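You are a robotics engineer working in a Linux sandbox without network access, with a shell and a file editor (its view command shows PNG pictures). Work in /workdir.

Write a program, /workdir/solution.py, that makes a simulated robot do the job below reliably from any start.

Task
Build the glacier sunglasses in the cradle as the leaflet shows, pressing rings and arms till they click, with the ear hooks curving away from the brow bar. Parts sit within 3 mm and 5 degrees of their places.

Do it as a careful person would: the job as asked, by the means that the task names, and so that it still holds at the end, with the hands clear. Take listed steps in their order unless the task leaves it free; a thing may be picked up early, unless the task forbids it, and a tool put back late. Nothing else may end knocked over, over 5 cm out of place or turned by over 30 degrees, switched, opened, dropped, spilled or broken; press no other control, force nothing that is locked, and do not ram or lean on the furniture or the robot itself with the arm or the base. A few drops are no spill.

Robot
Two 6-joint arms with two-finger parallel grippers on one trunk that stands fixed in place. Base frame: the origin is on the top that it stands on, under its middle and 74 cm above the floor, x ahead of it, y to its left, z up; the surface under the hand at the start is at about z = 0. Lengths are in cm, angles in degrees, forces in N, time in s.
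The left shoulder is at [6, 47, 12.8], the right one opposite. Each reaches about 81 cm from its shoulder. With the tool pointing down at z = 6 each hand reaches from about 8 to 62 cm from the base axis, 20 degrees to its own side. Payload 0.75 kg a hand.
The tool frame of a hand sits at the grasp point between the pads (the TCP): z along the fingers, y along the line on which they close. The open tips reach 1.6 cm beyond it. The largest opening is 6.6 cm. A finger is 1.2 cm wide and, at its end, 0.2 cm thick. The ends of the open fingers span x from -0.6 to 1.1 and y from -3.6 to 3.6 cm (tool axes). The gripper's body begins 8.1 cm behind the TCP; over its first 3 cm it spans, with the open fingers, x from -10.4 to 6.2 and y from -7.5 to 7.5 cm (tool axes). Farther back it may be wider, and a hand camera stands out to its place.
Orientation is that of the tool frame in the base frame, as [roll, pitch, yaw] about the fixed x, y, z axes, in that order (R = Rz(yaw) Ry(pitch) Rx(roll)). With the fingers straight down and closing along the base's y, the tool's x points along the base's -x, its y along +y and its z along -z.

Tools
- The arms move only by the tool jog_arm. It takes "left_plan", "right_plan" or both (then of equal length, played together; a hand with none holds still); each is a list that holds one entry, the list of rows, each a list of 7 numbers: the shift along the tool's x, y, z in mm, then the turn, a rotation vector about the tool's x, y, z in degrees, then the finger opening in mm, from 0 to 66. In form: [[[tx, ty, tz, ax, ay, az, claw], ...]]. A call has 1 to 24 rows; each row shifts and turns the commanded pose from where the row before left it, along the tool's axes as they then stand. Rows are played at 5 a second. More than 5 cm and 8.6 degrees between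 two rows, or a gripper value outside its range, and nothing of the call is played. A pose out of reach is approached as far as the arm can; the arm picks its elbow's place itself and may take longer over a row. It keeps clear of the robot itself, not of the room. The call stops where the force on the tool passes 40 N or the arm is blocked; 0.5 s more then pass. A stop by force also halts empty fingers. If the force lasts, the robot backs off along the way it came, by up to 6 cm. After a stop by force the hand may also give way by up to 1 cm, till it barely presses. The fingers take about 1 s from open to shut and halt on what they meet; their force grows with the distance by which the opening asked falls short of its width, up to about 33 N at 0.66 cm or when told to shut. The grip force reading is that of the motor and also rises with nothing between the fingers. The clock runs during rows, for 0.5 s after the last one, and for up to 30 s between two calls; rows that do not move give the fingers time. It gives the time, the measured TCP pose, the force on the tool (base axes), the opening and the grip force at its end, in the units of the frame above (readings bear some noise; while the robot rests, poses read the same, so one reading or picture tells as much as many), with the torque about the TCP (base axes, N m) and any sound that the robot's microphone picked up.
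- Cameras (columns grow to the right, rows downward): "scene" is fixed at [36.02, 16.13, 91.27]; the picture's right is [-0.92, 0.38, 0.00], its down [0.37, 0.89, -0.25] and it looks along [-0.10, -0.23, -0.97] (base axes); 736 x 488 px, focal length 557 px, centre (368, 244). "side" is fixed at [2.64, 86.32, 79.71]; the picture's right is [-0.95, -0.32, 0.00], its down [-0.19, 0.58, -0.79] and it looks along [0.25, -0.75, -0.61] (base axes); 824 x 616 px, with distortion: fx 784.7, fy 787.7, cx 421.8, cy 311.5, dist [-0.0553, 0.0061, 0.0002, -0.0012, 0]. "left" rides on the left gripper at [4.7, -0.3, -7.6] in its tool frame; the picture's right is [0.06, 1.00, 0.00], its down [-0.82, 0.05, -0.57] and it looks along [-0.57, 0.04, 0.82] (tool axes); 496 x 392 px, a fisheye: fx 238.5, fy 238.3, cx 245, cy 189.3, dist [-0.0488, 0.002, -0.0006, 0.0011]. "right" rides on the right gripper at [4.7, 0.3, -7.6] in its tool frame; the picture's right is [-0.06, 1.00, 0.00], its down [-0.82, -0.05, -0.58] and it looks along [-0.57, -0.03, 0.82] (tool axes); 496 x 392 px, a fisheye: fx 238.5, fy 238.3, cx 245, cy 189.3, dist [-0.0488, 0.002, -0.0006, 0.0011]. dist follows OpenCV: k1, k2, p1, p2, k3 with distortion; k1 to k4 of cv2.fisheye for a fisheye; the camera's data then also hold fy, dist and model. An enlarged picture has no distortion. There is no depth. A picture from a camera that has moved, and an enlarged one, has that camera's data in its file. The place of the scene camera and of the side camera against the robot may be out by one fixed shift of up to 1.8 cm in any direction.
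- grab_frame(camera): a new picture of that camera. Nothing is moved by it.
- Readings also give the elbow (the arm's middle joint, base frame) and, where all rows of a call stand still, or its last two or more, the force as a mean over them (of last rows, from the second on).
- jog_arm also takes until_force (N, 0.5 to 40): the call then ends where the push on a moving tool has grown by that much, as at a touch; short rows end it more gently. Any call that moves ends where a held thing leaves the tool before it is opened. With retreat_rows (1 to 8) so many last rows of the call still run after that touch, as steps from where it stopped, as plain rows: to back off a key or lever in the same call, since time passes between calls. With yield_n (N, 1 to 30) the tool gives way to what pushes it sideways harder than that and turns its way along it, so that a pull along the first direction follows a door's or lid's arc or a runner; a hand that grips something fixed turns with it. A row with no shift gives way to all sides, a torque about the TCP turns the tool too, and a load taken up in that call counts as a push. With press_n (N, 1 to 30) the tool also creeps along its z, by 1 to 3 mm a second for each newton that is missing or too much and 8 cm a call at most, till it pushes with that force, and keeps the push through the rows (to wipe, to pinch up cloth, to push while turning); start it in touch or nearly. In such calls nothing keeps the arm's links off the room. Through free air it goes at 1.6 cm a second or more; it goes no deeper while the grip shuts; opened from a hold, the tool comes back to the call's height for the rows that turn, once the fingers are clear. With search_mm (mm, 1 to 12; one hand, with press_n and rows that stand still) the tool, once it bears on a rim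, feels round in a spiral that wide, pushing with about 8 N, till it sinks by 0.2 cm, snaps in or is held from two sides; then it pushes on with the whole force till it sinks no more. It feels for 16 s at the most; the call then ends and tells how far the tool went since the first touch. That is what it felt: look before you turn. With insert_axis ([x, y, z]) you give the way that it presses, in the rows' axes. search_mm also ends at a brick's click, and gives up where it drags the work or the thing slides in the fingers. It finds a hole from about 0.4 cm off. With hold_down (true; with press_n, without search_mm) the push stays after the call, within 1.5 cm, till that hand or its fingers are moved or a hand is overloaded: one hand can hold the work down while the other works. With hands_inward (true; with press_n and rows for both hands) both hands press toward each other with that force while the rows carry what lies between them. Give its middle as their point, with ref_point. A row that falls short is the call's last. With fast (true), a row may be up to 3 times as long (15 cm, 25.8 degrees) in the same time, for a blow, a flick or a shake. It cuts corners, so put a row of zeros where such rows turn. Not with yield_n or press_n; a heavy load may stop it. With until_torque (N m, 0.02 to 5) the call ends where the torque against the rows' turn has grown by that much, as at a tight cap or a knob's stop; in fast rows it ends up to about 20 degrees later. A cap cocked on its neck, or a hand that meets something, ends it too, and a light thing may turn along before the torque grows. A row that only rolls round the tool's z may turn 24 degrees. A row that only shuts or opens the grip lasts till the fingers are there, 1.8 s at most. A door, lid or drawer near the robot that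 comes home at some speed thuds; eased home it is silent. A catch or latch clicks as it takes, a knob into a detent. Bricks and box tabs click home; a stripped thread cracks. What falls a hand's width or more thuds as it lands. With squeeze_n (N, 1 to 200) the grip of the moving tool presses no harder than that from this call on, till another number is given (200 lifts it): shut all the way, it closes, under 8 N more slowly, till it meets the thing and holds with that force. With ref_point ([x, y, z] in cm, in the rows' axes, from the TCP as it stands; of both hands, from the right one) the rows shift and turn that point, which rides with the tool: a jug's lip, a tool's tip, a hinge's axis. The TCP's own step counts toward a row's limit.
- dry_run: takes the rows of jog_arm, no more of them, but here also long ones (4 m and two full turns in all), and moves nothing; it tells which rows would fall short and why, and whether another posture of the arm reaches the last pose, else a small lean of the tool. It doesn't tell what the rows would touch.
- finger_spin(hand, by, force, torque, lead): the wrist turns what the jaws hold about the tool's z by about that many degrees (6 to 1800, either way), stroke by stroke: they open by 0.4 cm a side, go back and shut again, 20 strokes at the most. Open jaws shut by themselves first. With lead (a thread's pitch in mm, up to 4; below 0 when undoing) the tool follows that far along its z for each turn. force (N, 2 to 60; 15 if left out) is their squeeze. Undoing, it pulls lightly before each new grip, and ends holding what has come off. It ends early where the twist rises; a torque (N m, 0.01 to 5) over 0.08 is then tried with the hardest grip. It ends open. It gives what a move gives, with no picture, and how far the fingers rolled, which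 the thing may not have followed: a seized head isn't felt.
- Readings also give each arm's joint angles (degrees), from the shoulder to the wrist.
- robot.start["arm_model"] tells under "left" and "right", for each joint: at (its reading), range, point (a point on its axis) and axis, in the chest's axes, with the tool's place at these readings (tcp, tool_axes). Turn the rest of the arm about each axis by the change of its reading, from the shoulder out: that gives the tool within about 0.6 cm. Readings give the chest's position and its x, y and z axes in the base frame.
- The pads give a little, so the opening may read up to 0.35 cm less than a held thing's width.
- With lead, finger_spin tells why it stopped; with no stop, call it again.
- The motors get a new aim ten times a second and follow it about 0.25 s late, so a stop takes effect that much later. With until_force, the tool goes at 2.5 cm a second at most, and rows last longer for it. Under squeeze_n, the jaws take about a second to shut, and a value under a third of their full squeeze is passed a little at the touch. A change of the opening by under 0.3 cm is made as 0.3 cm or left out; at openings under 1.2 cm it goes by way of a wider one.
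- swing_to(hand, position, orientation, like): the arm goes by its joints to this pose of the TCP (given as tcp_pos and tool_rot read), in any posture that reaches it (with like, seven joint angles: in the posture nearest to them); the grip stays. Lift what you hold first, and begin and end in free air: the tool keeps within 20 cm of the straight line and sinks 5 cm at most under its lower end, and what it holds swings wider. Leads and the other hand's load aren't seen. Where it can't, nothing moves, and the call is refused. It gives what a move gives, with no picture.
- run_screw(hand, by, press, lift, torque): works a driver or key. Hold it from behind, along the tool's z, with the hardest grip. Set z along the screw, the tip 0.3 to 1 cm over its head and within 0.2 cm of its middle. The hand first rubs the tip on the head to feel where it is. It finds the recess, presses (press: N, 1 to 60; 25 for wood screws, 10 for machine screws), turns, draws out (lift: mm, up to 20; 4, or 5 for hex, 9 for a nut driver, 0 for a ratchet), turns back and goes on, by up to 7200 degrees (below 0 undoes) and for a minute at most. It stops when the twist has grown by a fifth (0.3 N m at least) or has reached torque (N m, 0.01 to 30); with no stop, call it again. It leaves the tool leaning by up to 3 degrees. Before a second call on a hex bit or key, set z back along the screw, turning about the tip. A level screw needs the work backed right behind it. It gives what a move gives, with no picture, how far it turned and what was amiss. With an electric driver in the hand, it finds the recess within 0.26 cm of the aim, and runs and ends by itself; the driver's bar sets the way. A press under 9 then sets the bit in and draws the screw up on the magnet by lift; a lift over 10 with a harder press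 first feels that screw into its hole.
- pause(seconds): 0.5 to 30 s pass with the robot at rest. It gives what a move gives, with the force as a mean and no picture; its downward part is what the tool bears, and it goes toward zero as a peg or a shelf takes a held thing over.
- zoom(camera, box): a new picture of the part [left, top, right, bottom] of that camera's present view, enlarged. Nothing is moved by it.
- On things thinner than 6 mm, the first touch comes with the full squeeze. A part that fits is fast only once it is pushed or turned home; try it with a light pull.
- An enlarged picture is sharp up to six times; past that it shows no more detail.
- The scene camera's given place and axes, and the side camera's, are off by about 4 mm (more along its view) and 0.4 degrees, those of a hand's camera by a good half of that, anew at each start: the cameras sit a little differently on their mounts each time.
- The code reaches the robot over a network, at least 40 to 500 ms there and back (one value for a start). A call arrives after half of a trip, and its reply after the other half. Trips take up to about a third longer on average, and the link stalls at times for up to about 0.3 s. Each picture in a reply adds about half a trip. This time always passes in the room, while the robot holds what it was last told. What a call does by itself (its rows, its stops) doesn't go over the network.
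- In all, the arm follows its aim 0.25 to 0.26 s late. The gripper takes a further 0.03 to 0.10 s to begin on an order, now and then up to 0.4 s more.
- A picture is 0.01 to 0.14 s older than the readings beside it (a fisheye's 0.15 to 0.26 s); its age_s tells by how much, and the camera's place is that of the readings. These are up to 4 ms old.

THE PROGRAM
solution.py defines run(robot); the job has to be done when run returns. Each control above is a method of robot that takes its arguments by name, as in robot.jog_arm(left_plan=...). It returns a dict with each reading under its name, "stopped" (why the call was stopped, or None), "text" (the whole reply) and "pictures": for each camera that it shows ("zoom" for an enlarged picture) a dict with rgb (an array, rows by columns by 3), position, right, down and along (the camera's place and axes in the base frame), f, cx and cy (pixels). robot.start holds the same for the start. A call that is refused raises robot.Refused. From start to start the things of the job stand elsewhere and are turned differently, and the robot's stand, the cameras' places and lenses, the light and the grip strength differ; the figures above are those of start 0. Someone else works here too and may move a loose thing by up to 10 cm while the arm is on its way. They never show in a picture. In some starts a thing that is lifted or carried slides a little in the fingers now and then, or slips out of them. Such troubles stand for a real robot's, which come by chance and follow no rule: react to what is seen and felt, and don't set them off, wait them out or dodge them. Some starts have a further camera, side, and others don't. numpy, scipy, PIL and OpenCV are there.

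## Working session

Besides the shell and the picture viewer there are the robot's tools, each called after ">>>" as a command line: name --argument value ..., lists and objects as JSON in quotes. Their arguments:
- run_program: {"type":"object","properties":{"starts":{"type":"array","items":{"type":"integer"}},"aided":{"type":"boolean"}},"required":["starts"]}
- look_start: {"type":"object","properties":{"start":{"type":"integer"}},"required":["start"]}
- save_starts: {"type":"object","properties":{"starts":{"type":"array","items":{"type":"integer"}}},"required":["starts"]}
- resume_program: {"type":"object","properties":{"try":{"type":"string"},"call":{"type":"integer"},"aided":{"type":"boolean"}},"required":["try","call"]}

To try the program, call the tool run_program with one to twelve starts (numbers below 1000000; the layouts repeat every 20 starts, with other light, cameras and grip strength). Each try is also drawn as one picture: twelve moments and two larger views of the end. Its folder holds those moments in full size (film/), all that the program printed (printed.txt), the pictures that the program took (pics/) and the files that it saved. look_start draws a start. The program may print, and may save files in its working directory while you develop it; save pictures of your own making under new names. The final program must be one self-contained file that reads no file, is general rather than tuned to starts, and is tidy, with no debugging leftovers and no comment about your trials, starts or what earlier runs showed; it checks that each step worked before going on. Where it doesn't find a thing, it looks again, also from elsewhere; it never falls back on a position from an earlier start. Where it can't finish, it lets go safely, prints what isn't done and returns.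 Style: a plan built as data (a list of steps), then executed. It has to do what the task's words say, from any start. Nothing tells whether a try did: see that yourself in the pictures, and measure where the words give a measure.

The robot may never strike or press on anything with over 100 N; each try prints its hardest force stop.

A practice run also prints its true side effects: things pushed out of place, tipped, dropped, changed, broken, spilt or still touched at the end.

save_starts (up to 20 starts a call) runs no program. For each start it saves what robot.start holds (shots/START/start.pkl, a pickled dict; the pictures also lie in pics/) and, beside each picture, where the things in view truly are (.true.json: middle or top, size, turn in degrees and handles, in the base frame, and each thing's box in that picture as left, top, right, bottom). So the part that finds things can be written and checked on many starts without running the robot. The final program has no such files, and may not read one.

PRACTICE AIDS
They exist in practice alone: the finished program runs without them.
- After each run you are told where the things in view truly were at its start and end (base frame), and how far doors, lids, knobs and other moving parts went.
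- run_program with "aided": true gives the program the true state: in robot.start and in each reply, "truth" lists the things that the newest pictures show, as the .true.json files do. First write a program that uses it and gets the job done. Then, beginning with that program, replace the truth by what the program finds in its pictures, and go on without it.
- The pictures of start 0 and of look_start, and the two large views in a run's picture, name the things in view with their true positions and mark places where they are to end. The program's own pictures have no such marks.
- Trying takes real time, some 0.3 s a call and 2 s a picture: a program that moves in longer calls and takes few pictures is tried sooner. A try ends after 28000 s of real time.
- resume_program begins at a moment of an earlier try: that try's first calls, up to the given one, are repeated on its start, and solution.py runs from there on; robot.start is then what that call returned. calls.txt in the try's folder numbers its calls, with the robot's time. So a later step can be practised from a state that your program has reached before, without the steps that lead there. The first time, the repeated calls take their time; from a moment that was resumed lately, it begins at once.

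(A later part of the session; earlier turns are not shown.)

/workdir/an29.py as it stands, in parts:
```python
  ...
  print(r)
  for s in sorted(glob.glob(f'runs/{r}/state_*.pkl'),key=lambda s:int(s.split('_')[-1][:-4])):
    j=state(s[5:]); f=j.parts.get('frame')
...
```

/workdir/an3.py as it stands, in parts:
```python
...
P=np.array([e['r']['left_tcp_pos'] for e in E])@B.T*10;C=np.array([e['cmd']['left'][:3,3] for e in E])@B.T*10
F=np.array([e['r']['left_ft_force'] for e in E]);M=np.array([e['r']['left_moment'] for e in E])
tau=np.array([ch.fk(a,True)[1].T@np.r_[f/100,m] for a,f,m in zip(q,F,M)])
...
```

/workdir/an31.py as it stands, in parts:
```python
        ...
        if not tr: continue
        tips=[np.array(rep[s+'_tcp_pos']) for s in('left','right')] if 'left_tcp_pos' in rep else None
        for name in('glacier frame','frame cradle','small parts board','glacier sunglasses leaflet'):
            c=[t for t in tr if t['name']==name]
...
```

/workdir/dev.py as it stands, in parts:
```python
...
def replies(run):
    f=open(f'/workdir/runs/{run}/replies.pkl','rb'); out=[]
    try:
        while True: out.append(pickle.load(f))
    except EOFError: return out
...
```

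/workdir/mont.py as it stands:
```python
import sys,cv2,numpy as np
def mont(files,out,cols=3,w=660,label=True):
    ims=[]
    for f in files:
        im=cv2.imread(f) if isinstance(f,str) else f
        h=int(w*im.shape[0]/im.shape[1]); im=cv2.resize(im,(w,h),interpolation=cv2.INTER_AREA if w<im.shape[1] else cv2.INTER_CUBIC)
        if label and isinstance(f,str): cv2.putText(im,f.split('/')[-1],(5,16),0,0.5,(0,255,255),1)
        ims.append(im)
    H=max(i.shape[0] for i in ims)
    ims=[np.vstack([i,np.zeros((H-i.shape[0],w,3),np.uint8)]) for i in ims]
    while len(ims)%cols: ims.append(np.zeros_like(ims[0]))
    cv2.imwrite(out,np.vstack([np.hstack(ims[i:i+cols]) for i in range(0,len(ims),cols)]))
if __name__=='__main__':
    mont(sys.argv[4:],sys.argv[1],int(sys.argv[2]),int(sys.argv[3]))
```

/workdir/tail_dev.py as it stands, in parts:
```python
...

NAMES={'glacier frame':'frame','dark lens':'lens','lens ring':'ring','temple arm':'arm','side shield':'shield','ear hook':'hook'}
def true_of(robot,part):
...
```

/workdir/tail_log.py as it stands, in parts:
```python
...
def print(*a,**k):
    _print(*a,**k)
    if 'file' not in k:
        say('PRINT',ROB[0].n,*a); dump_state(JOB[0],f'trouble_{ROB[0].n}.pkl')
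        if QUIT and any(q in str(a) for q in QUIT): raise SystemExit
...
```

```bash
cd /workdir && cat > an32.py <<'E'
from dev import *
import sys
r=sys.argv[1]; R=replies(r)
for n in range(int(sys.argv[2]),int(sys.argv[3])):
    name,kw,rep=R[n]; tr=rep.get('truth') or []
    f=[(t['name'][-5:],t['centre'],t['yaw'],t.get('tilt')) for t in tr if t['name'] in('glacier frame','dark lens')]
    if name in('jog_arm',): print(n,name,rep['t'],rep['left_tcp_pos'],rep['left_ft_force'],re.findall('heard.*',rep['text']),rep['stopped'] or '')
    elif f and name=='zoom': print(n,f)
E
python an32.py 018_start21 186 204 | cut -c1-220; python an32.py 018_start22 199 230 | cut -c1-220
```

```text
187 jog_arm 321.0 [30.8, 17.04, 3.29] [-1.9, 2.4, -3.9] [] 
188 jog_arm 322.4 [30.78, 17.09, 3.56] [0.9, -1.1, -5.7] [] 
189 jog_arm 323.6 [30.98, 16.82, 4.23] [0.6, -0.6, -6.1] [] 
190 jog_arm 325.0 [30.97, 16.85, 4.94] [-0.4, -0.4, -7.4] [] 
191 jog_arm 326.3 [30.91, 16.93, 5.61] [-0.4, 0.3, -7.0] [] 
192 jog_arm 327.4 [30.95, 16.82, 5.83] [0.5, 0.2, -6.0] [] 
195 [('frame', [33.1, 4.7, 4.0], -88.0, 7), (' lens', [32.0, 13.9, 4.6], -145.0, 7), (' lens', [31.0, 17.3, 4.5], -90.0, 0)]
196 jog_arm 331.4 [30.81, 17.01, 7.62] [-0.1, -0.8, -6.3] [] 
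197 jog_arm 333.4 [33.21, 7.42, 8.88] [-8.0, 11.8, -1.9] [] 
200 [('frame', [35.0, -2.5, 4.3], -88.0, 24), (' lens', [33.8, 6.2, 7.8], -144.0, 25), (' lens', [33.2, 7.9, 7.5], -89.0, 5)]
202 jog_arm 340.2 [21.29, 10.12, 6.41] [4.8, -12.0, -1.3] [] 
203 jog_arm 341.5 [21.38, 9.94, 5.45] [1.0, -1.8, 3.7] [] 
199 [('frame', [33.1, -0.3, 4.1], -89.0, 7), (' lens', [32.5, 8.6, 4.7], -146.0, 6), (' lens', [30.9, 12.3, 4.7], -90.0, 0)]
200 jog_arm 362.3 [30.94, 13.63, 7.78] [1.4, -3.2, -5.6] [] 
201 jog_arm 364.3 [33.3, 4.68, 8.9] [-7.7, 12.0, -2.3] [] 
202 jog_arm 365.4 [33.4, 4.63, 8.58] [-5.1, 6.1, 0.0] [] 
205 [('frame', [35.7, -8.2, 3.9], -90.0, 23), (' lens', [35.1, 0.3, 6.6], -144.0, 22), (' lens', [33.2, 3.3, 6.9], -90.0, 1)]
206 jog_arm 370.9 [33.38, 4.57, 8.48] [-3.4, 6.2, 0.5] [] 
207 jog_arm 376.3 [33.39, 4.55, 8.44] [-2.4, 5.1, 0.9] [] 
208 jog_arm 377.2 [33.39, 4.54, 8.43] [-2.7, 4.7, 1.1] [] 
209 jog_arm 378.4 [33.4, 4.54, 8.44] [-2.9, 4.1, 1.2] [] 
210 jog_arm 383.7 [33.01, 4.84, 6.03] [1.2, -1.6, 2.8] [] 
214 [('frame', [36.6, -8.5, 3.2], -89.0, 0), (' lens', [36.1, 0.5, 2.9], -146.0, 2), (' lens', [32.8, 3.4, 4.5], -88.0, 8)]
215 [('frame', [36.6, -8.5, 3.2], -89.0, 0), (' lens', [36.1, 0.5, 2.9], -146.0, 2), (' lens', [32.8, 3.4, 4.5], -88.0, 8)]
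216 jog_arm 394.6 [33.83, 4.85, 5.5] [-0.9, 0.9, 3.9] [] 
217 jog_arm 398.9 [33.68, 4.93, 5.22] [-2.5, 5.2, 2.0] [] 
218 jog_arm 403.5 [33.78, 4.69, 5.43] [-3.2, 3.9, 2.5] [] 
219 jog_arm 408.1 [33.82, 4.76, 5.56] [-2.3, 2.8, 2.3] [] 
220 jog_arm 412.4 [33.89, 4.71, 5.55] [-0.6, -0.1, 3.6] [] 
221 jog_arm 416.7 [33.82, 4.64, 5.51] [0.1, 0.3, 4.0] [] 
222 jog_arm 421.1 [33.73, 4.82, 5.36] [-1.7, 2.6, 2.7] [] 
226 [('frame', [36.6, -8.5, 3.2], -89.0, 0), (' lens', [36.1, 0.5, 2.9], -146.0, 2), (' lens', [33.4, 3.4, 3.9], -93.0, 15)]
227 [('frame', [36.6, -8.5, 3.2], -89.0, 0), (' lens', [36.1, 0.5, 2.9], -146.0, 2), (' lens', [33.4, 3.4, 3.9], -93.0, 15)]
229 jog_arm 431.5 [33.23, 6.87, 8.46] [9.2, -11.4, -2.5] [] 
```

```bash
cd /workdir && cat > an31.py <<'E'
from dev import *
import sys
for r in sys.argv[1:]:
    R=replies(r); out=[]; first={}
    end=min([int(s.split('_')[-1][:-4]) for s in glob.glob(f'runs/{r}/state_*.pkl')])+6
    for n in range(0,end):
        tr=(R[n] if n==0 else R[n][2]).get('truth') or []
        for name in {t['name'] for t in tr}:
            cs=[np.array(t['centre']) for t in tr if t['name']==name]; old=first.setdefault(name,[])
            for c in cs:
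                if all(np.linalg.norm(c-o)>.6 for o in old):
                    old.append(c)
                    if len(old)>(2 if name in('dark lens','lens ring','temple arm','side shield','ear hook') else 1): out.append((n,name,c))
    print(r[4:],out,end='; ')
E
python an31.py $(cd runs; ls -d 018_* 015_* 014_*) | cut -c1-1500; grep "search@" runs/018_start{20,23,26,27,28,31,33,38,39}/dev.txt | awk -F'[@ ]' '$2>110' | cut -c9-70
```

```text
start0 []; start10 []; start3 []; start7 []; start0 []; start1 []; start11 []; start13 []; start18 []; start2 []; start4 []; start5 []; start6 []; start9 []; start20 []; start21 []; start22 []; start23 []; start26 []; start27 []; start28 []; start31 []; start33 []; start37 []; start38 []; start39 []; 
_start20/dev.txt:search@873 shield missed 0
_start27/dev.txt:search@574 shield missed 4
_start31/dev.txt:search@276 lens missed 0
_start31/dev.txt:search@327 lens missed 0
_start33/dev.txt:search@417 ring missed 0
_start33/dev.txt:search@1293 hook missed 4
_start33/dev.txt:search@1336 hook missed 0
_start33/dev.txt:search@1351 hook missed 0
_start33/dev.txt:search@1366 hook missed 0
_start33/dev.txt:search@1381 hook missed 0
_start33/dev.txt:search@1396 hook missed 0
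_start33/dev.txt:search@1411 hook missed 0
_start38/dev.txt:search@168 frame missed 0
_start38/dev.txt:search@263 frame missed 0
_start39/dev.txt:search@182 frame missed 0
```

```bash
cd /workdir && wc -l src/*.py && cat src/a_*.py src/b_*.py
```

```text
   210 src/a_geometry.py
    99 src/b_shapes.py
   237 src/c_vision.py
    85 src/d_chain.py
   157 src/e_hand.py
   131 src/f_scene.py
   206 src/g_motion.py
   244 src/h_grasps.py
   266 src/i_finder.py
   284 src/j_skills.py
   218 src/k_plan.py
    93 src/kin0.py
  2230 total
import itertools
import re
from collections import Counter
from dataclasses import dataclass, field, replace

import cv2
import numpy as np
from scipy.linalg import block_diag
from scipy.spatial import ConvexHull
from scipy.spatial.transform import Rotation

# ---------------------------------------------------------------------------
# Poses (4 x 4 matrices; lengths in cm)
# ---------------------------------------------------------------------------

X, Y, Z = np.eye(3)


def pose(p=(0, 0, 0), R=None):
    T = np.eye(4)
    T[:3, 3] = p
    if R is not None:
        T[:3, :3] = R
    return T


def inv(T):
    return pose(-T[:3, :3].T @ T[:3, 3], T[:3, :3].T)


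def apply(T, P):
    return np.asarray(P, float) @ T[:3, :3].T + T[:3, 3]


def rot(v):
    return cv2.Rodrigues(np.array(v, float))[0]


def rotvec(R):
    v = np.array([R[2, 1] - R[1, 2], R[0, 2] - R[2, 0], R[1, 0] - R[0, 1]]) / 2
    sine, cosine = np.sqrt(v @ v), (R[0, 0] + R[1, 1] + R[2, 2] - 1) / 2
    if cosine < -0.99:
        return Rotation.from_matrix(R).as_rotvec()
    return v * np.arctan2(sine, cosine) / max(sine, 1e-12)


def turn(axis, degrees):
    return rot(np.radians(degrees) * np.asarray(axis, float))


def twist(d):
    """The pose that shifts by d[:3] and turns by the rotation vector d[3:]."""
    return pose(d[:3], rot(d[3:]))


def untwist(T):
    return np.r_[T[:3, 3], rotvec(T[:3, :3])]


def adjoint(T):
    """The matrix that takes a small twist in the frame T to the frame that T is given in."""
    R = T[:3, :3]
    return np.block([[R, np.cross(T[:3, 3], R.T).T], [np.zeros((3, 3)), R]])


def shifted(T, d):
    return pose(d) @ T


def unit(v):
    v = np.asarray(v, float)
    return v / np.maximum(np.linalg.norm(v, axis=-1, keepdims=True), 1e-12)


def nearest_rotation(M):
    u, _, v = np.linalg.svd(M)
    return u @ v


def angle_between(a, b):
    return np.degrees(np.arccos(np.clip(unit(a) @ unit(b), -1, 1)))


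def swing(axis, a, b):
    """The angle (radians) about an axis that brings the vector a nearest to b."""
    return np.arctan2(np.linalg.det([axis, a, b]), a @ b - (axis @ a) * (axis @ b))


def gap(A, B):
    """Distance (cm) and angle (degrees) between two poses."""
    d = untwist(inv(A) @ B)
    return np.linalg.norm(d[:3]), np.degrees(np.linalg.norm(d[3:]))


def blend(A, B, s):
    return pose(A[:3, 3] + s * (B[:3, 3] - A[:3, 3]),
                rot(s * rotvec(B[:3, :3] @ A[:3, :3].T)) @ A[:3, :3])


def line(A, B, stride):
    """Poses from A to B, at most stride (cm) and 2.5 times as many degrees apart."""
    distance, angle = gap(A, B)
    n = max(1, int(np.ceil(max(distance, 0.4 * angle) / stride)))
    return [blend(A, B, (k + 1) / n) for k in range(n)]


def tool_axes(yaw, tilt=0.0):
    """Fingers down, then leaning by tilt toward the compass direction yaw."""
    return turn(Z, yaw) @ turn(Y, -tilt) @ np.diag([-1.0, 1.0, -1.0])


# ---------------------------------------------------------------------------
# Shapes: unions of convex pieces
# ---------------------------------------------------------------------------

class Shape:
    """A rigid shape made of convex pieces, each given as (corner points, material)."""

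    def __init__(self, pieces, grain=0.2):
        self.corners = np.vstack([v for v, _ in pieces])
        self.material = np.array([MATERIALS.index(m) for _, m in pieces])
        self.low = np.array([v.min(0) for v, _ in pieces])
        self.high = np.array([v.max(0) for v, _ in pieces])
        self.centre = (self.low + self.high) / 2
        self.radius = np.array([np.linalg.norm(v - c, axis=1).max()
                                for (v, _), c in zip(pieces, self.centre)])
        planes, edges, normals, first = [], [], [], 0
        for k, (v, _) in enumerate(pieces):
            hull = ConvexHull(v)
            eq = hull.equations
            planes.append(eq[np.unique(eq.round(5) + 0.0, axis=0, return_index=True)[1]])
            for i, (face, neighbours) in enumerate(zip(hull.simplices, hull.neighbors)):
                for n, j in enumerate(neighbours):
                    if j > i and eq[i, :3] @ eq[j, :3] < 0.99995:
                        edges.append([*(np.delete(face, n) + first), k])
                        normals.append([eq[i, :3], eq[j, :3]])
            first += len(v)
        most = max(map(len, planes))
        self.planes = np.array([np.resize(p, (most, 4)) for p in planes])
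        self.edges, self.normals = np.array(edges), np.array(normals)
        self.middle = (self.corners.min(0) + self.corners.max(0)) / 2
        self.half = np.ptp(self.corners, axis=0) / 2
        lines = [np.linspace(a, b, 2 + int(np.linalg.norm(b - a) / grain))
                 for a, b in self.corners[self.edges[:, :2]]]
        points = np.vstack([self.corners] + lines)
        self.points = points[np.unique((points / grain).round(), axis=0, return_index=True)[1]]

    def cast(self, eye, rays):
        """Distance to the first hit of each ray, and the piece that is hit."""
        to = self.centre - eye
        along = rays @ to.T
        near = (to ** 2).sum(1) - along ** 2 < self.radius ** 2
        ray, piece = np.nonzero(near & (along > -self.radius))
        planes = self.planes[piece]
        slope = np.einsum('nkj,nj->nk', planes[..., :3], rays[ray])
        slope[np.abs(slope) < 1e-12] = 1e-12
        t = -(planes[..., :3] @ eye + planes[..., 3]) / slope
        enter = np.where(slope < 0, t, -np.inf).max(1, initial=-np.inf)
        hit = (enter < np.where(slope > 0, t, np.inf).min(1, initial=np.inf)) & (enter > 0)
        order = np.flatnonzero(hit)[np.argsort(-enter[hit])]
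        depth, which = np.full(len(rays), np.inf), np.zeros(len(rays), int)
        depth[ray[order]], which[ray[order]] = enter[order], piece[order]
        return depth, which

    def distance(self, P, within=3.0):
        """Rough distance of each point from the shape, negative inside, at most within."""
        out = np.full(len(P), float(within))
        near = np.flatnonzero((np.abs(P - self.middle) < self.half + within).all(1))
        if len(near):
            outside = (np.maximum(P[near, None] - self.high, self.low - P[near, None])).max(2)
            point, piece = np.nonzero(outside < within)
            planes = self.planes[piece]
            d = np.einsum('nkj,nj->nk', planes[..., :3], P[near[point]]) + planes[..., 3]
            np.minimum.at(out, near[point], np.maximum(d.max(1), outside[point, piece]))
        return out

    def outline(self, eye):
        """Edges that part a face turned toward the eye from one turned away."""
        facing = np.einsum('nkj,nj->nk', self.normals, eye - self.corners[self.edges[:, 0]]) > 0
        return self.edges[facing[:, 0] != facing[:, 1]]


def section(z, wide_x, wide_y, corner=0.0, at=(0, 0)):
    """A level rectangle, with rounded corners if a corner radius is given."""
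    arc = [(0, 0)] if corner == 0 else [(0, 1), (0.293, 0.293), (1, 0)]
    return np.array([(at[0] + sx * (wide_x / 2 - a * corner), at[1] + sy * (wide_y / 2 - b * corner), z)
                     for sx in (-1, 1) for sy in (-1, 1) for a, b in arc])


def box(z0, z1, wide_x, wide_y, corner=0.0, at=(0, 0)):
    return np.vstack([section(z, wide_x, wide_y, corner, at) for z in (z0, z1)])


def circle(z, radius, at=(0, 0), n=40):
    a = np.arange(n) * 2 * np.pi / n
    radius *= 1 + (np.pi / n) ** 2 / 3
    return np.c_[at[0] + radius * np.cos(a), at[1] + radius * np.sin(a), np.full(n, z)]


def disc(z0, z1, radius, at=(0, 0), n=40):
    return np.vstack([circle(z, radius, at, n) for z in (z0, z1)])


def tube(z0, z1, inner, outer, at=(0, 0), n=36):
    rims = np.array([circle(z, r, at, n) for z in (z0, z1) for r in (inner, outer)])
    return [np.vstack([rims[:, i - 1], rims[:, i]]) for i in range(n)]


def of(material, *pieces):
    return [(np.asarray(p, float), material) for p in pieces]
# ---------------------------------------------------------------------------
# What the things look like. The world's frame is fixed to the board, under the cradle's middle,
# with x toward the brow bar's side; each part's frame is upright when it is built in.
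# ---------------------------------------------------------------------------

COLOURS = {'room': (140, 134, 120), 'table': (146, 136, 118), 'wood': (150, 115, 72), 'mat': (188, 182, 164),
           'steel': (75, 73, 68), 'yellow': (158, 122, 20), 'glass': (12, 11, 9), 'grey': (54, 50, 45),
           'brown': (58, 30, 12), 'red': (105, 24, 15), 'finger': (25, 23, 20), 'paper': (170, 160, 143)}
SHADE = {'steel': 0.35, 'mat': 0.15, 'glass': 0.4, 'room': 0.4, 'paper': 0.2, 'table': 0.25}
MATERIALS = list(COLOURS)
BOTH = (1, -1)

BOARD_TOP, MAT_TOP = 0.6, 2.6
RIM_Y, RIM_TOP, LIP_TOP = 3.6, 0.6, 0.2
SOCKET_X, SOCKET_Y, SOCKET_TOP = 0.8, 7.05, 1.2
ARM_LENGTH, TENON, HOOK_DEPTH = 11.5, 0.78, 1.88
FINGERTIP = 1.6


def board_shape():
    return Shape(
        of('wood', box(0, BOARD_TOP, 20, 54, at=(2.5, 0)),
           *[box(BOARD_TOP, 3.1, 2.0, 1.6, 0.1, (9.7, 3 * s)) for s in BOTH],
           *[disc(BOARD_TOP, 1.6, 2.2, (-2, y), 20) for y in (-13.5, -22.5)],
           *[box(BOARD_TOP, 1.4, 0.8, 0.6, at=(9.1, y)) for y in (-20, -24.5)],
           *[box(BOARD_TOP, 1.9, 0.8, 0.35, at=(8.5, y)) for y in (-10, -15)],
           *[box(BOARD_TOP, 1.5, 6.6, 0.7, at=(8.5, y)) for y in (13, 20)])
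        + of('steel', *[disc(BOARD_TOP, 1.8, 1.4, (-2, y), 20) for y in (12.5, 21.5)]), grain=0.3)


def cradle_shape():
    block = np.vstack([section(BOARD_TOP, 9, 18, 0.2), section(2.3, 9, 18, 0.2),
                       section(2.44, 8.88, 17.88, 0.14), section(2.5, 8.6, 17.6)])
    pins = [np.vstack([disc(MAT_TOP, 2.95, 0.3, at, 12), circle(3.2, 0.15, at, 12)])
            for at in itertools.product((2.45, -2.45), (5.52, -5.52))]
    return Shape(of('mat', box(2.5, MAT_TOP, 8, 17)) + of('steel', block, *pins), grain=0.3)


def frame_shape():
    pieces = [box(0, 0.5, 0.66, 2.2, at=(0.74, 0)), box(0, 0.33, 0.28, 4.4, at=(2.31, 0))]
    for s in BOTH:
        pieces += tube(LIP_TOP, RIM_TOP - 0.04, 2.35, 2.75, (0, s * RIM_Y))
        pieces += tube(0, LIP_TOP, 2.08, 2.74, (0, s * RIM_Y))
        pieces += [box(0, SOCKET_TOP, 1.5, 1.0, 0.19, (SOCKET_X, s * SOCKET_Y)),
                   box(0.1, 0.6, 0.8, 0.5, at=(SOCKET_X, s * 6.35))]
    return Shape(of('yellow', *pieces))


def arm_shape():
    blade = np.vstack([box(TENON, 8.59, 0.89, 0.4, 0.08), section(9.37, 0.43, 0.23, 0.06)])
    tip = np.vstack([box(9.37, ARM_LENGTH - 0.15, 0.4, 0.2, 0.04), section(ARM_LENGTH, 0.22, 0.08)])
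    return Shape(of('yellow', blade) + of('steel', tip, box(0, TENON, 0.6, 0.3, 0.04)))


def shield_shape():
    wings = [(s * x, y, z) for s in BOTH for y in (0.11, -0.11) for x, z in ((2.25, 0), (1.97, 1.15), (0.7, 2.8))]
    return Shape(of('brown', box(0, 3.0, 1.39, 0.9, 0.17), wings))


def hook_shape():
    bend = [circle(0, 0.33 - 0.1 * a / 90, n=10) @ turn(Y, -a).T + (-2.19, 0, 1.98) + 2.19 * turn(Y, -a) @ X
            for a in range(0, 91, 15)]
    return Shape(of('red', box(0, 2.14, 0.86, 0.65, 0.17), *map(np.vstack, zip(bend, bend[1:]))))


def finger_shape(side):
    """A finger in the tool's frame, with its pad at y = 0."""
    wedge = [(x, y, FINGERTIP) for x in (-0.45, 0.6) for y in (0, 0.15)]
    wedge += [(1.72, 0.52, -3.9), (1.72, 2.38, -3.9)] + [(x, y, -5.8) for x in (-2.82, 1.6) for y in (0.69, 2.54)]
    knuckle = [(x, y, z) for y in (0.6, 2.56)
               for x, z in ((1.6, -3.9), (2.35, -4.45), (2.6, -5.1), (2.4, -5.7), (1.8, -6.15), (0, -5))]
    root = box(-8.1, -5.7, 4.7, 1.9, at=(-0.48, 1.62))
    return Shape(of('finger', *[np.array(p) * (1, side, 1) for p in (wedge, knuckle, root)]), grain=0.3)


def palm_shape():
    """The gripper's body with its rail, its cameras and the wrist."""
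    return Shape(of('finger', box(-11.2, -8.1, 5.6, 15, at=(-0.4, 0)), box(-10.5, -7.5, 4, 2.8, at=(4.3, 0)),
                    box(-13.5, -8.1, 5.5, 5, at=(-8.2, 0)), box(-14, -10.5, 7, 4, at=(-4.5, 0)),
                    box(-23, -11, 6.5, 7.5)), grain=0.8)


SHAPES = {
    'board': board_shape(), 'cradle': cradle_shape(), 'frame': frame_shape(), 'arm': arm_shape(),
    'shield': shield_shape(), 'hook': hook_shape(), 'lens': Shape(of('glass', disc(0, 0.2, 2.25, n=48))),
    'ring': Shape(of('grey', *tube(0.33, 0.5, 2.05, 2.64), *tube(0, 0.33, 2.07, 2.28))),
    'table': Shape(of('table', box(-2, 0, 80, 150)), grain=50),
    'leaflet': Shape(of('paper', np.r_[section(0, 20, 56, at=(26.3, 0)), section(27, 1, 56, at=(35, 0))]), grain=3),
    'finger+': finger_shape(1), 'finger-': finger_shape(-1), 'palm': palm_shape(),
    'forearm': Shape(of('finger', box(-33, 0, 6, 6)), grain=2),
}

UPRIGHT, FLAT, OVERTURNED = np.eye(3), turn(X, 90), turn(X, 180)
# The ways in which each part can come to rest, the usual one first.
RESTS = {'frame': [UPRIGHT, OVERTURNED], 'lens': [UPRIGHT], 'ring': [UPRIGHT, OVERTURNED],
         'arm': [UPRIGHT, FLAT, turn(Y, 90)], 'shield': [UPRIGHT, FLAT, OVERTURNED], 'hook': [UPRIGHT, FLAT, FLAT.T]}
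# The board's stands for parts: where a part sits on each, and how far it has to be lifted off.
STANDS = {'lens': [((-2, y, 1.8), 0.0) for y in (12.5, 21.5)], 'ring': [((-2, y, 1.6), 0.4) for y in (-13.5, -22.5)],
          'arm': [((9.7, y, BOARD_TOP), 2.5) for y in (3, -3)], 'hook': [((9.12, y, 1.45), 1.0) for y in (-20, -24.5)]}
```

```bash
cd /workdir && cat src/c_*.py
```

```text
# ---------------------------------------------------------------------------
# Seeing: fit the outlines of the shapes to the edges in the pictures
# ---------------------------------------------------------------------------

DARK = 12.0            # added to colours before their logarithm is taken
MODEL_ERROR = 0.012    # cm by which a true edge may lie off a shape's edge


@dataclass(eq=False)
class Body:
    """A shape at a pose, given in the frame of its parent, with the covariance of that pose."""
    name: str
    shape: Shape = None
    local: np.ndarray = field(default_factory=pose)
    parent: 'Body' = None
    matched: bool = True
    doubt: np.ndarray = field(default_factory=lambda: 1e-8 * np.eye(6))
    pivot: np.ndarray = field(default_factory=pose)    # the frame, in its own, in which it shifts and turns
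    freedom: object = 1.0                              # how freely, along and about each axis
    fast: bool = False                                 # it has clicked into its parent
    missed: int = 0                                    # looks on end that should have shown it, and did not

    @property
    def T(self):
        return self.local if self.parent is None else self.parent.T @ self.local

    @property
    def middle(self):
        return apply(self.T, self.shape.middle)

    def put(self, T, parent=None, pivot=None, freedom=1.0):
        self.parent, self.freedom, self.missed = parent, freedom, 0
        self.local = T if parent is None else inv(parent.T) @ T
        self.pivot = pose(self.shape.middle) if pivot is None else pivot

    def lineage(self):
        return [self] + ([] if self.parent is None else self.parent.lineage())

    def loosen(self, shift, degrees, afresh=False):
        """Allow for unseen motion."""
        A = adjoint(self.pivot) * np.repeat([shift, np.radians(degrees)], 3) * self.freedom
        self.doubt = A @ A.T + (0 if afresh else self.doubt)


class Shot:
    """A picture, taken by a camera that is a Body (x right, y down, z ahead)."""

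    def __init__(self, picture, camera):
        self.camera = camera
        self.screens = []    # bodies that stood in its view, but have moved on since
        self.rgb = picture['rgb'].astype(np.float32)
        self.size = np.array(self.rgb.shape[1::-1])
        self.f = np.array([picture['f'], picture.get('fy', picture['f'])])
        self.centre = np.array([picture['cx'], picture['cy']]) - 0.5
        self.fisheye = picture['dist'] if picture.get('model') == 'fisheye' else None

    def bend(self, a):
        return a * np.polyval([*self.fisheye[::-1], 1], a * a)

    def project(self, P):
        """Pixels of points that are given in the camera's frame."""
        if self.fisheye is None:
            return self.centre + self.f * P[..., :2] / np.maximum(P[..., 2:], 1e-3)
        r = np.maximum(np.linalg.norm(P[..., :2], axis=-1, keepdims=True), 1e-9)
        return self.centre + self.f * P[..., :2] / r * self.bend(np.minimum(np.arctan2(r, P[..., 2:]), 1.5))

    def rays(self, uv):
        """Unit rays of pixels, in the camera's frame."""
        xy = (uv - self.centre) / self.f
        if self.fisheye is None:
            return unit(np.concatenate([xy, np.ones_like(xy[..., :1])], axis=-1))
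        table = np.linspace(0, 1.5, 300)
        a = np.interp(np.linalg.norm(xy, axis=-1, keepdims=True), self.bend(table), table)
        return np.concatenate([unit(xy) * np.sin(a), np.cos(a)], axis=-1)

    def pixels(self, P):
        return self.project(apply(inv(self.camera.T), P))

    def shows(self, uv, margin=3):
        inside = ((uv > margin) & (uv < self.size - 1 - margin)).all(-1)
        if self.fisheye is not None:
            inside &= np.linalg.norm(uv - self.centre, axis=-1) < self.size[0] / 2 - 5 - margin
        return inside

    def colours(self, uv):
        uv = uv.astype(np.float32)
        return cv2.remap(self.rgb, uv[..., 0], uv[..., 1], cv2.INTER_LINEAR, borderMode=cv2.BORDER_REPLICATE)

    def cast(self, bodies, uv):
        """What the pixels should show: distance, number of the body, and material."""
        rays, C = self.rays(uv), self.camera.T
        depth, number = np.full(len(uv), np.inf), np.full(len(uv), -1)
        material = np.full(len(uv), MATERIALS.index('room'))
        for k, body in enumerate(bodies):
            V = inv(body.T) @ C
            d, piece = body.shape.cast(V[:3, 3], rays @ V[:3, :3].T)
            nearer = d < depth
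            depth[nearer], number[nearer] = d[nearer], k
            material[nearer] = body.shape.material[piece[nearer]]
        return depth, number, material


def edge_weights():
    """For each pair of materials, weights on log colour that make their step about 1."""
    logs = np.log(np.array([COLOURS[m] for m in MATERIALS]) + DARK)
    shade = np.array([SHADE.get(m, 0.3) for m in MATERIALS])
    weights = np.zeros((len(logs), len(logs), 3))
    for a, b in itertools.permutations(range(len(logs)), 2):
        step = logs[a] - logs[b]
        w = np.linalg.solve(0.012 * np.eye(3) + shade[a] ** 2 + shade[b] ** 2, step)
        if w @ step > 2.0:
            weights[a, b] = w / (w @ step)
    return weights


EDGE_WEIGHTS = edge_weights()


def outline_samples(shot, body, bodies, spacing):
    """Points on the visible outline of a body, with the colour step expected across each."""
    shape, V = body.shape, inv(shot.camera.T) @ body.T
    edges = shape.outline(inv(V)[:3, 3])
    A, B = (apply(V, shape.corners[edges[:, i]]) for i in (0, 1))
    sweep = np.arccos(np.clip((unit(A) * unit(B)).sum(1), -1, 1))
    wanted = np.minimum(sweep * shot.f[0] / spacing, 400)
    count = np.diff(np.floor(np.cumsum(np.r_[0.5, wanted]))).astype(int)
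    e = np.repeat(np.arange(len(edges)), count)
    s = (np.arange(len(e)) - np.repeat(np.cumsum(count) - count, count) + 0.5) / count[e]
    P = A[e] + s[:, None] * (B - A)[e]
    uv = shot.project(P)
    keep = shot.shows(uv, 5) & (P[:, 2] > 0.5)
    e, s, P, uv = e[keep], s[keep], P[keep], uv[keep]
    along = unit(shot.project(P + 0.01 * unit(B - A)[e]) - uv)
    normal = np.c_[along[:, 1], -along[:, 0]]
    inward = shot.project(P + 0.01 * unit(apply(V, shape.centre[edges[e, 2]]) - P)) - uv
    normal *= np.where((normal * inward).sum(1) > 0, -1, 1)[:, None]
    probes = uv + np.array([-2.0, -0.1, 0.1, 2.5])[:, None, None] * normal
    depth, number, material = (a.reshape(4, -1) for a in shot.cast(bodies + shot.screens, probes.reshape(-1, 2)))
    weights = EDGE_WEIGHTS[material[1], material[2]]
    keep = ((number[1] == bodies.index(body)) & (depth[1] > np.linalg.norm(P, axis=1) - 0.6)
            & (material[1] == shape.material[edges[e, 2]]) & (material[0] == material[1])
            & (material[2] == material[3]) & weights.any(1))
    return dict(P=apply(inv(V), P[keep]), normal=normal[keep], weights=weights[keep],
                edge=edges[e[keep]], s=s[keep], pair=material[1:3, keep].T)


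def find_edges(shot, uv, normal, weights, reach):
    """Offset (px) along each normal of the best matching edge within reach; nan where none is."""
    n = int(np.ceil(reach.max())) + 4
    t = np.arange(-n, n + 1)
    along = np.c_[-normal[:, 1], normal[:, 0]]
    line = uv[:, None] + t[:, None] * normal[:, None]
    colour = sum(shot.colours(line + k * along[:, None]) for k in (-2, -1, 0, 1, 2)) / 5
    level = np.einsum('ntc,nc->nt', np.log(colour + DARK), weights)
    step = (level[:, :-4] + level[:, 1:-3] - level[:, 3:-1] - level[:, 4:]) / 2
    t = t[2:-2]
    peak = np.zeros(step.shape, bool)
    peak[:, 1:-1] = (step[:, 1:-1] >= step[:, :-2]) & (step[:, 1:-1] > step[:, 2:]) & (step[:, 1:-1] > 0.2)
    peak &= (np.abs(t) <= reach[:, None] + 0.5) & shot.shows(line[:, 2:-2])
    score = np.where(peak, np.minimum(step, 0.8) * np.exp(-0.7 * (t / reach[:, None]) ** 2), 0)
    best = np.clip(score.argmax(1), 2, len(t) - 3)
    window = colour[np.arange(len(uv))[:, None], best[:, None] + np.arange(-2, 7).clip(-1, 5)[1:-1]]
    rise = np.diff(window, axis=1)
    rise = np.maximum(np.einsum('ntc,nc->nt', rise, window[:, -2] - window[:, 1]), 0) ** 2
    offset = t[best] + (rise @ (np.arange(6) - 2.5)) / np.maximum(rise.sum(1), 1e-9)
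    return np.where(score.max(1) > 0, offset, np.nan)


def residual_rows(shot, body, samples, free):
    """Pixels of the samples, and how their offsets change with the free poses and with place."""
    P = apply(body.T, samples['P'])
    uv = shot.pixels(P)
    slope = np.einsum('knj,nj->nk', shot.pixels(P + 1e-3 * np.eye(3)[:, None]) - uv, samples['normal']) * 1e3
    J = np.zeros((len(P), 6 * len(free)))
    moved, seeing = body.lineage(), shot.camera.lineage()
    for k, other in enumerate(free):
        sign = (other in moved) - (other in seeing)
        if sign:
            T = other.T
            J[:, 6 * k:6 * k + 6] = sign * np.c_[slope @ T[:3, :3], np.cross(P - T[:3, 3], slope) @ T[:3, :3]]
    return uv, J, slope


@dataclass
class Fit:
    """The outcome of a fit: for each body, how many samples were looked for and were found."""
    sought: dict
    found: dict
    shots: list
    detail: list

    def share(self, body):
        return self.found.get(body, 0) / max(self.sought.get(body, 0), 1)

    def sees(self, body, share=0.5, least=15):
        return self.found.get(body, 0) >= least and self.share(body) >= share


def fit(shots, bodies, free, rounds=7, spacing=9):
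    """Move the free bodies, within their doubts, till the outlines lie on the pictures' edges."""
    before = [body.local for body in free]
    doubt = block_diag(*[body.doubt for body in free])
    prior, d = np.linalg.inv(doubt), np.zeros(len(doubt))
    for stage in range(rounds):
        if stage in (0, 2, rounds - 2):
            groups = [(shot, body, outline_samples(shot, body, bodies, spacing))
                      for shot in shots for body in bodies if body.matched]
            groups = [group for group in groups if len(group[2]['P'])]
        targets = []
        for shot, body, samples in groups:
            uv, J, slope = residual_rows(shot, body, samples, free)
            floor = np.hypot(0.45, MODEL_ERROR * np.linalg.norm(slope, axis=1))
            reach = np.clip(2.5 * np.sqrt(((J @ doubt) * J).sum(1)), 2 + 2 * floor, 70)
            offset = find_edges(shot, uv, samples['normal'], samples['weights'], reach)
            targets.append(((uv * samples['normal']).sum(1) + offset, floor, reach))
        for narrow in (0.5, 0.2, 0.08):
            H, g, detail = prior.copy(), -prior @ d, []
            for (shot, body, samples), (target, floor, reach) in zip(groups, targets):
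                uv, J, _ = residual_rows(shot, body, samples, free)
                miss = np.nan_to_num(target - (uv * samples['normal']).sum(1), nan=1e3)
                scale = np.maximum(floor, narrow * reach)
                w = (1 + (miss / scale / 2) ** 2) ** -2 / scale ** 2 / 4
                H += J.T @ (w[:, None] * J)
                g += J.T @ (w * miss)
                detail.append((shot, body, samples, uv, miss, floor))
            d = d + np.linalg.solve(H, g)
            for body, T, step in zip(free, before, d.reshape(-1, 6)):
                body.local = T @ twist(step)
        after = np.linalg.inv(H)
        doubt = 0.25 * doubt + after
    for k, body in enumerate(free):
        body.doubt = after[6 * k:6 * k + 6, 6 * k:6 * k + 6]
    sought, found = {}, {}
    for _, body, _, _, miss, floor in detail:
        sought[body] = sought.get(body, 0) + len(miss)
        found[body] = found.get(body, 0) + int((np.abs(miss) < 2.5 * floor).sum())
    return Fit(sought, found, shots, detail)
```

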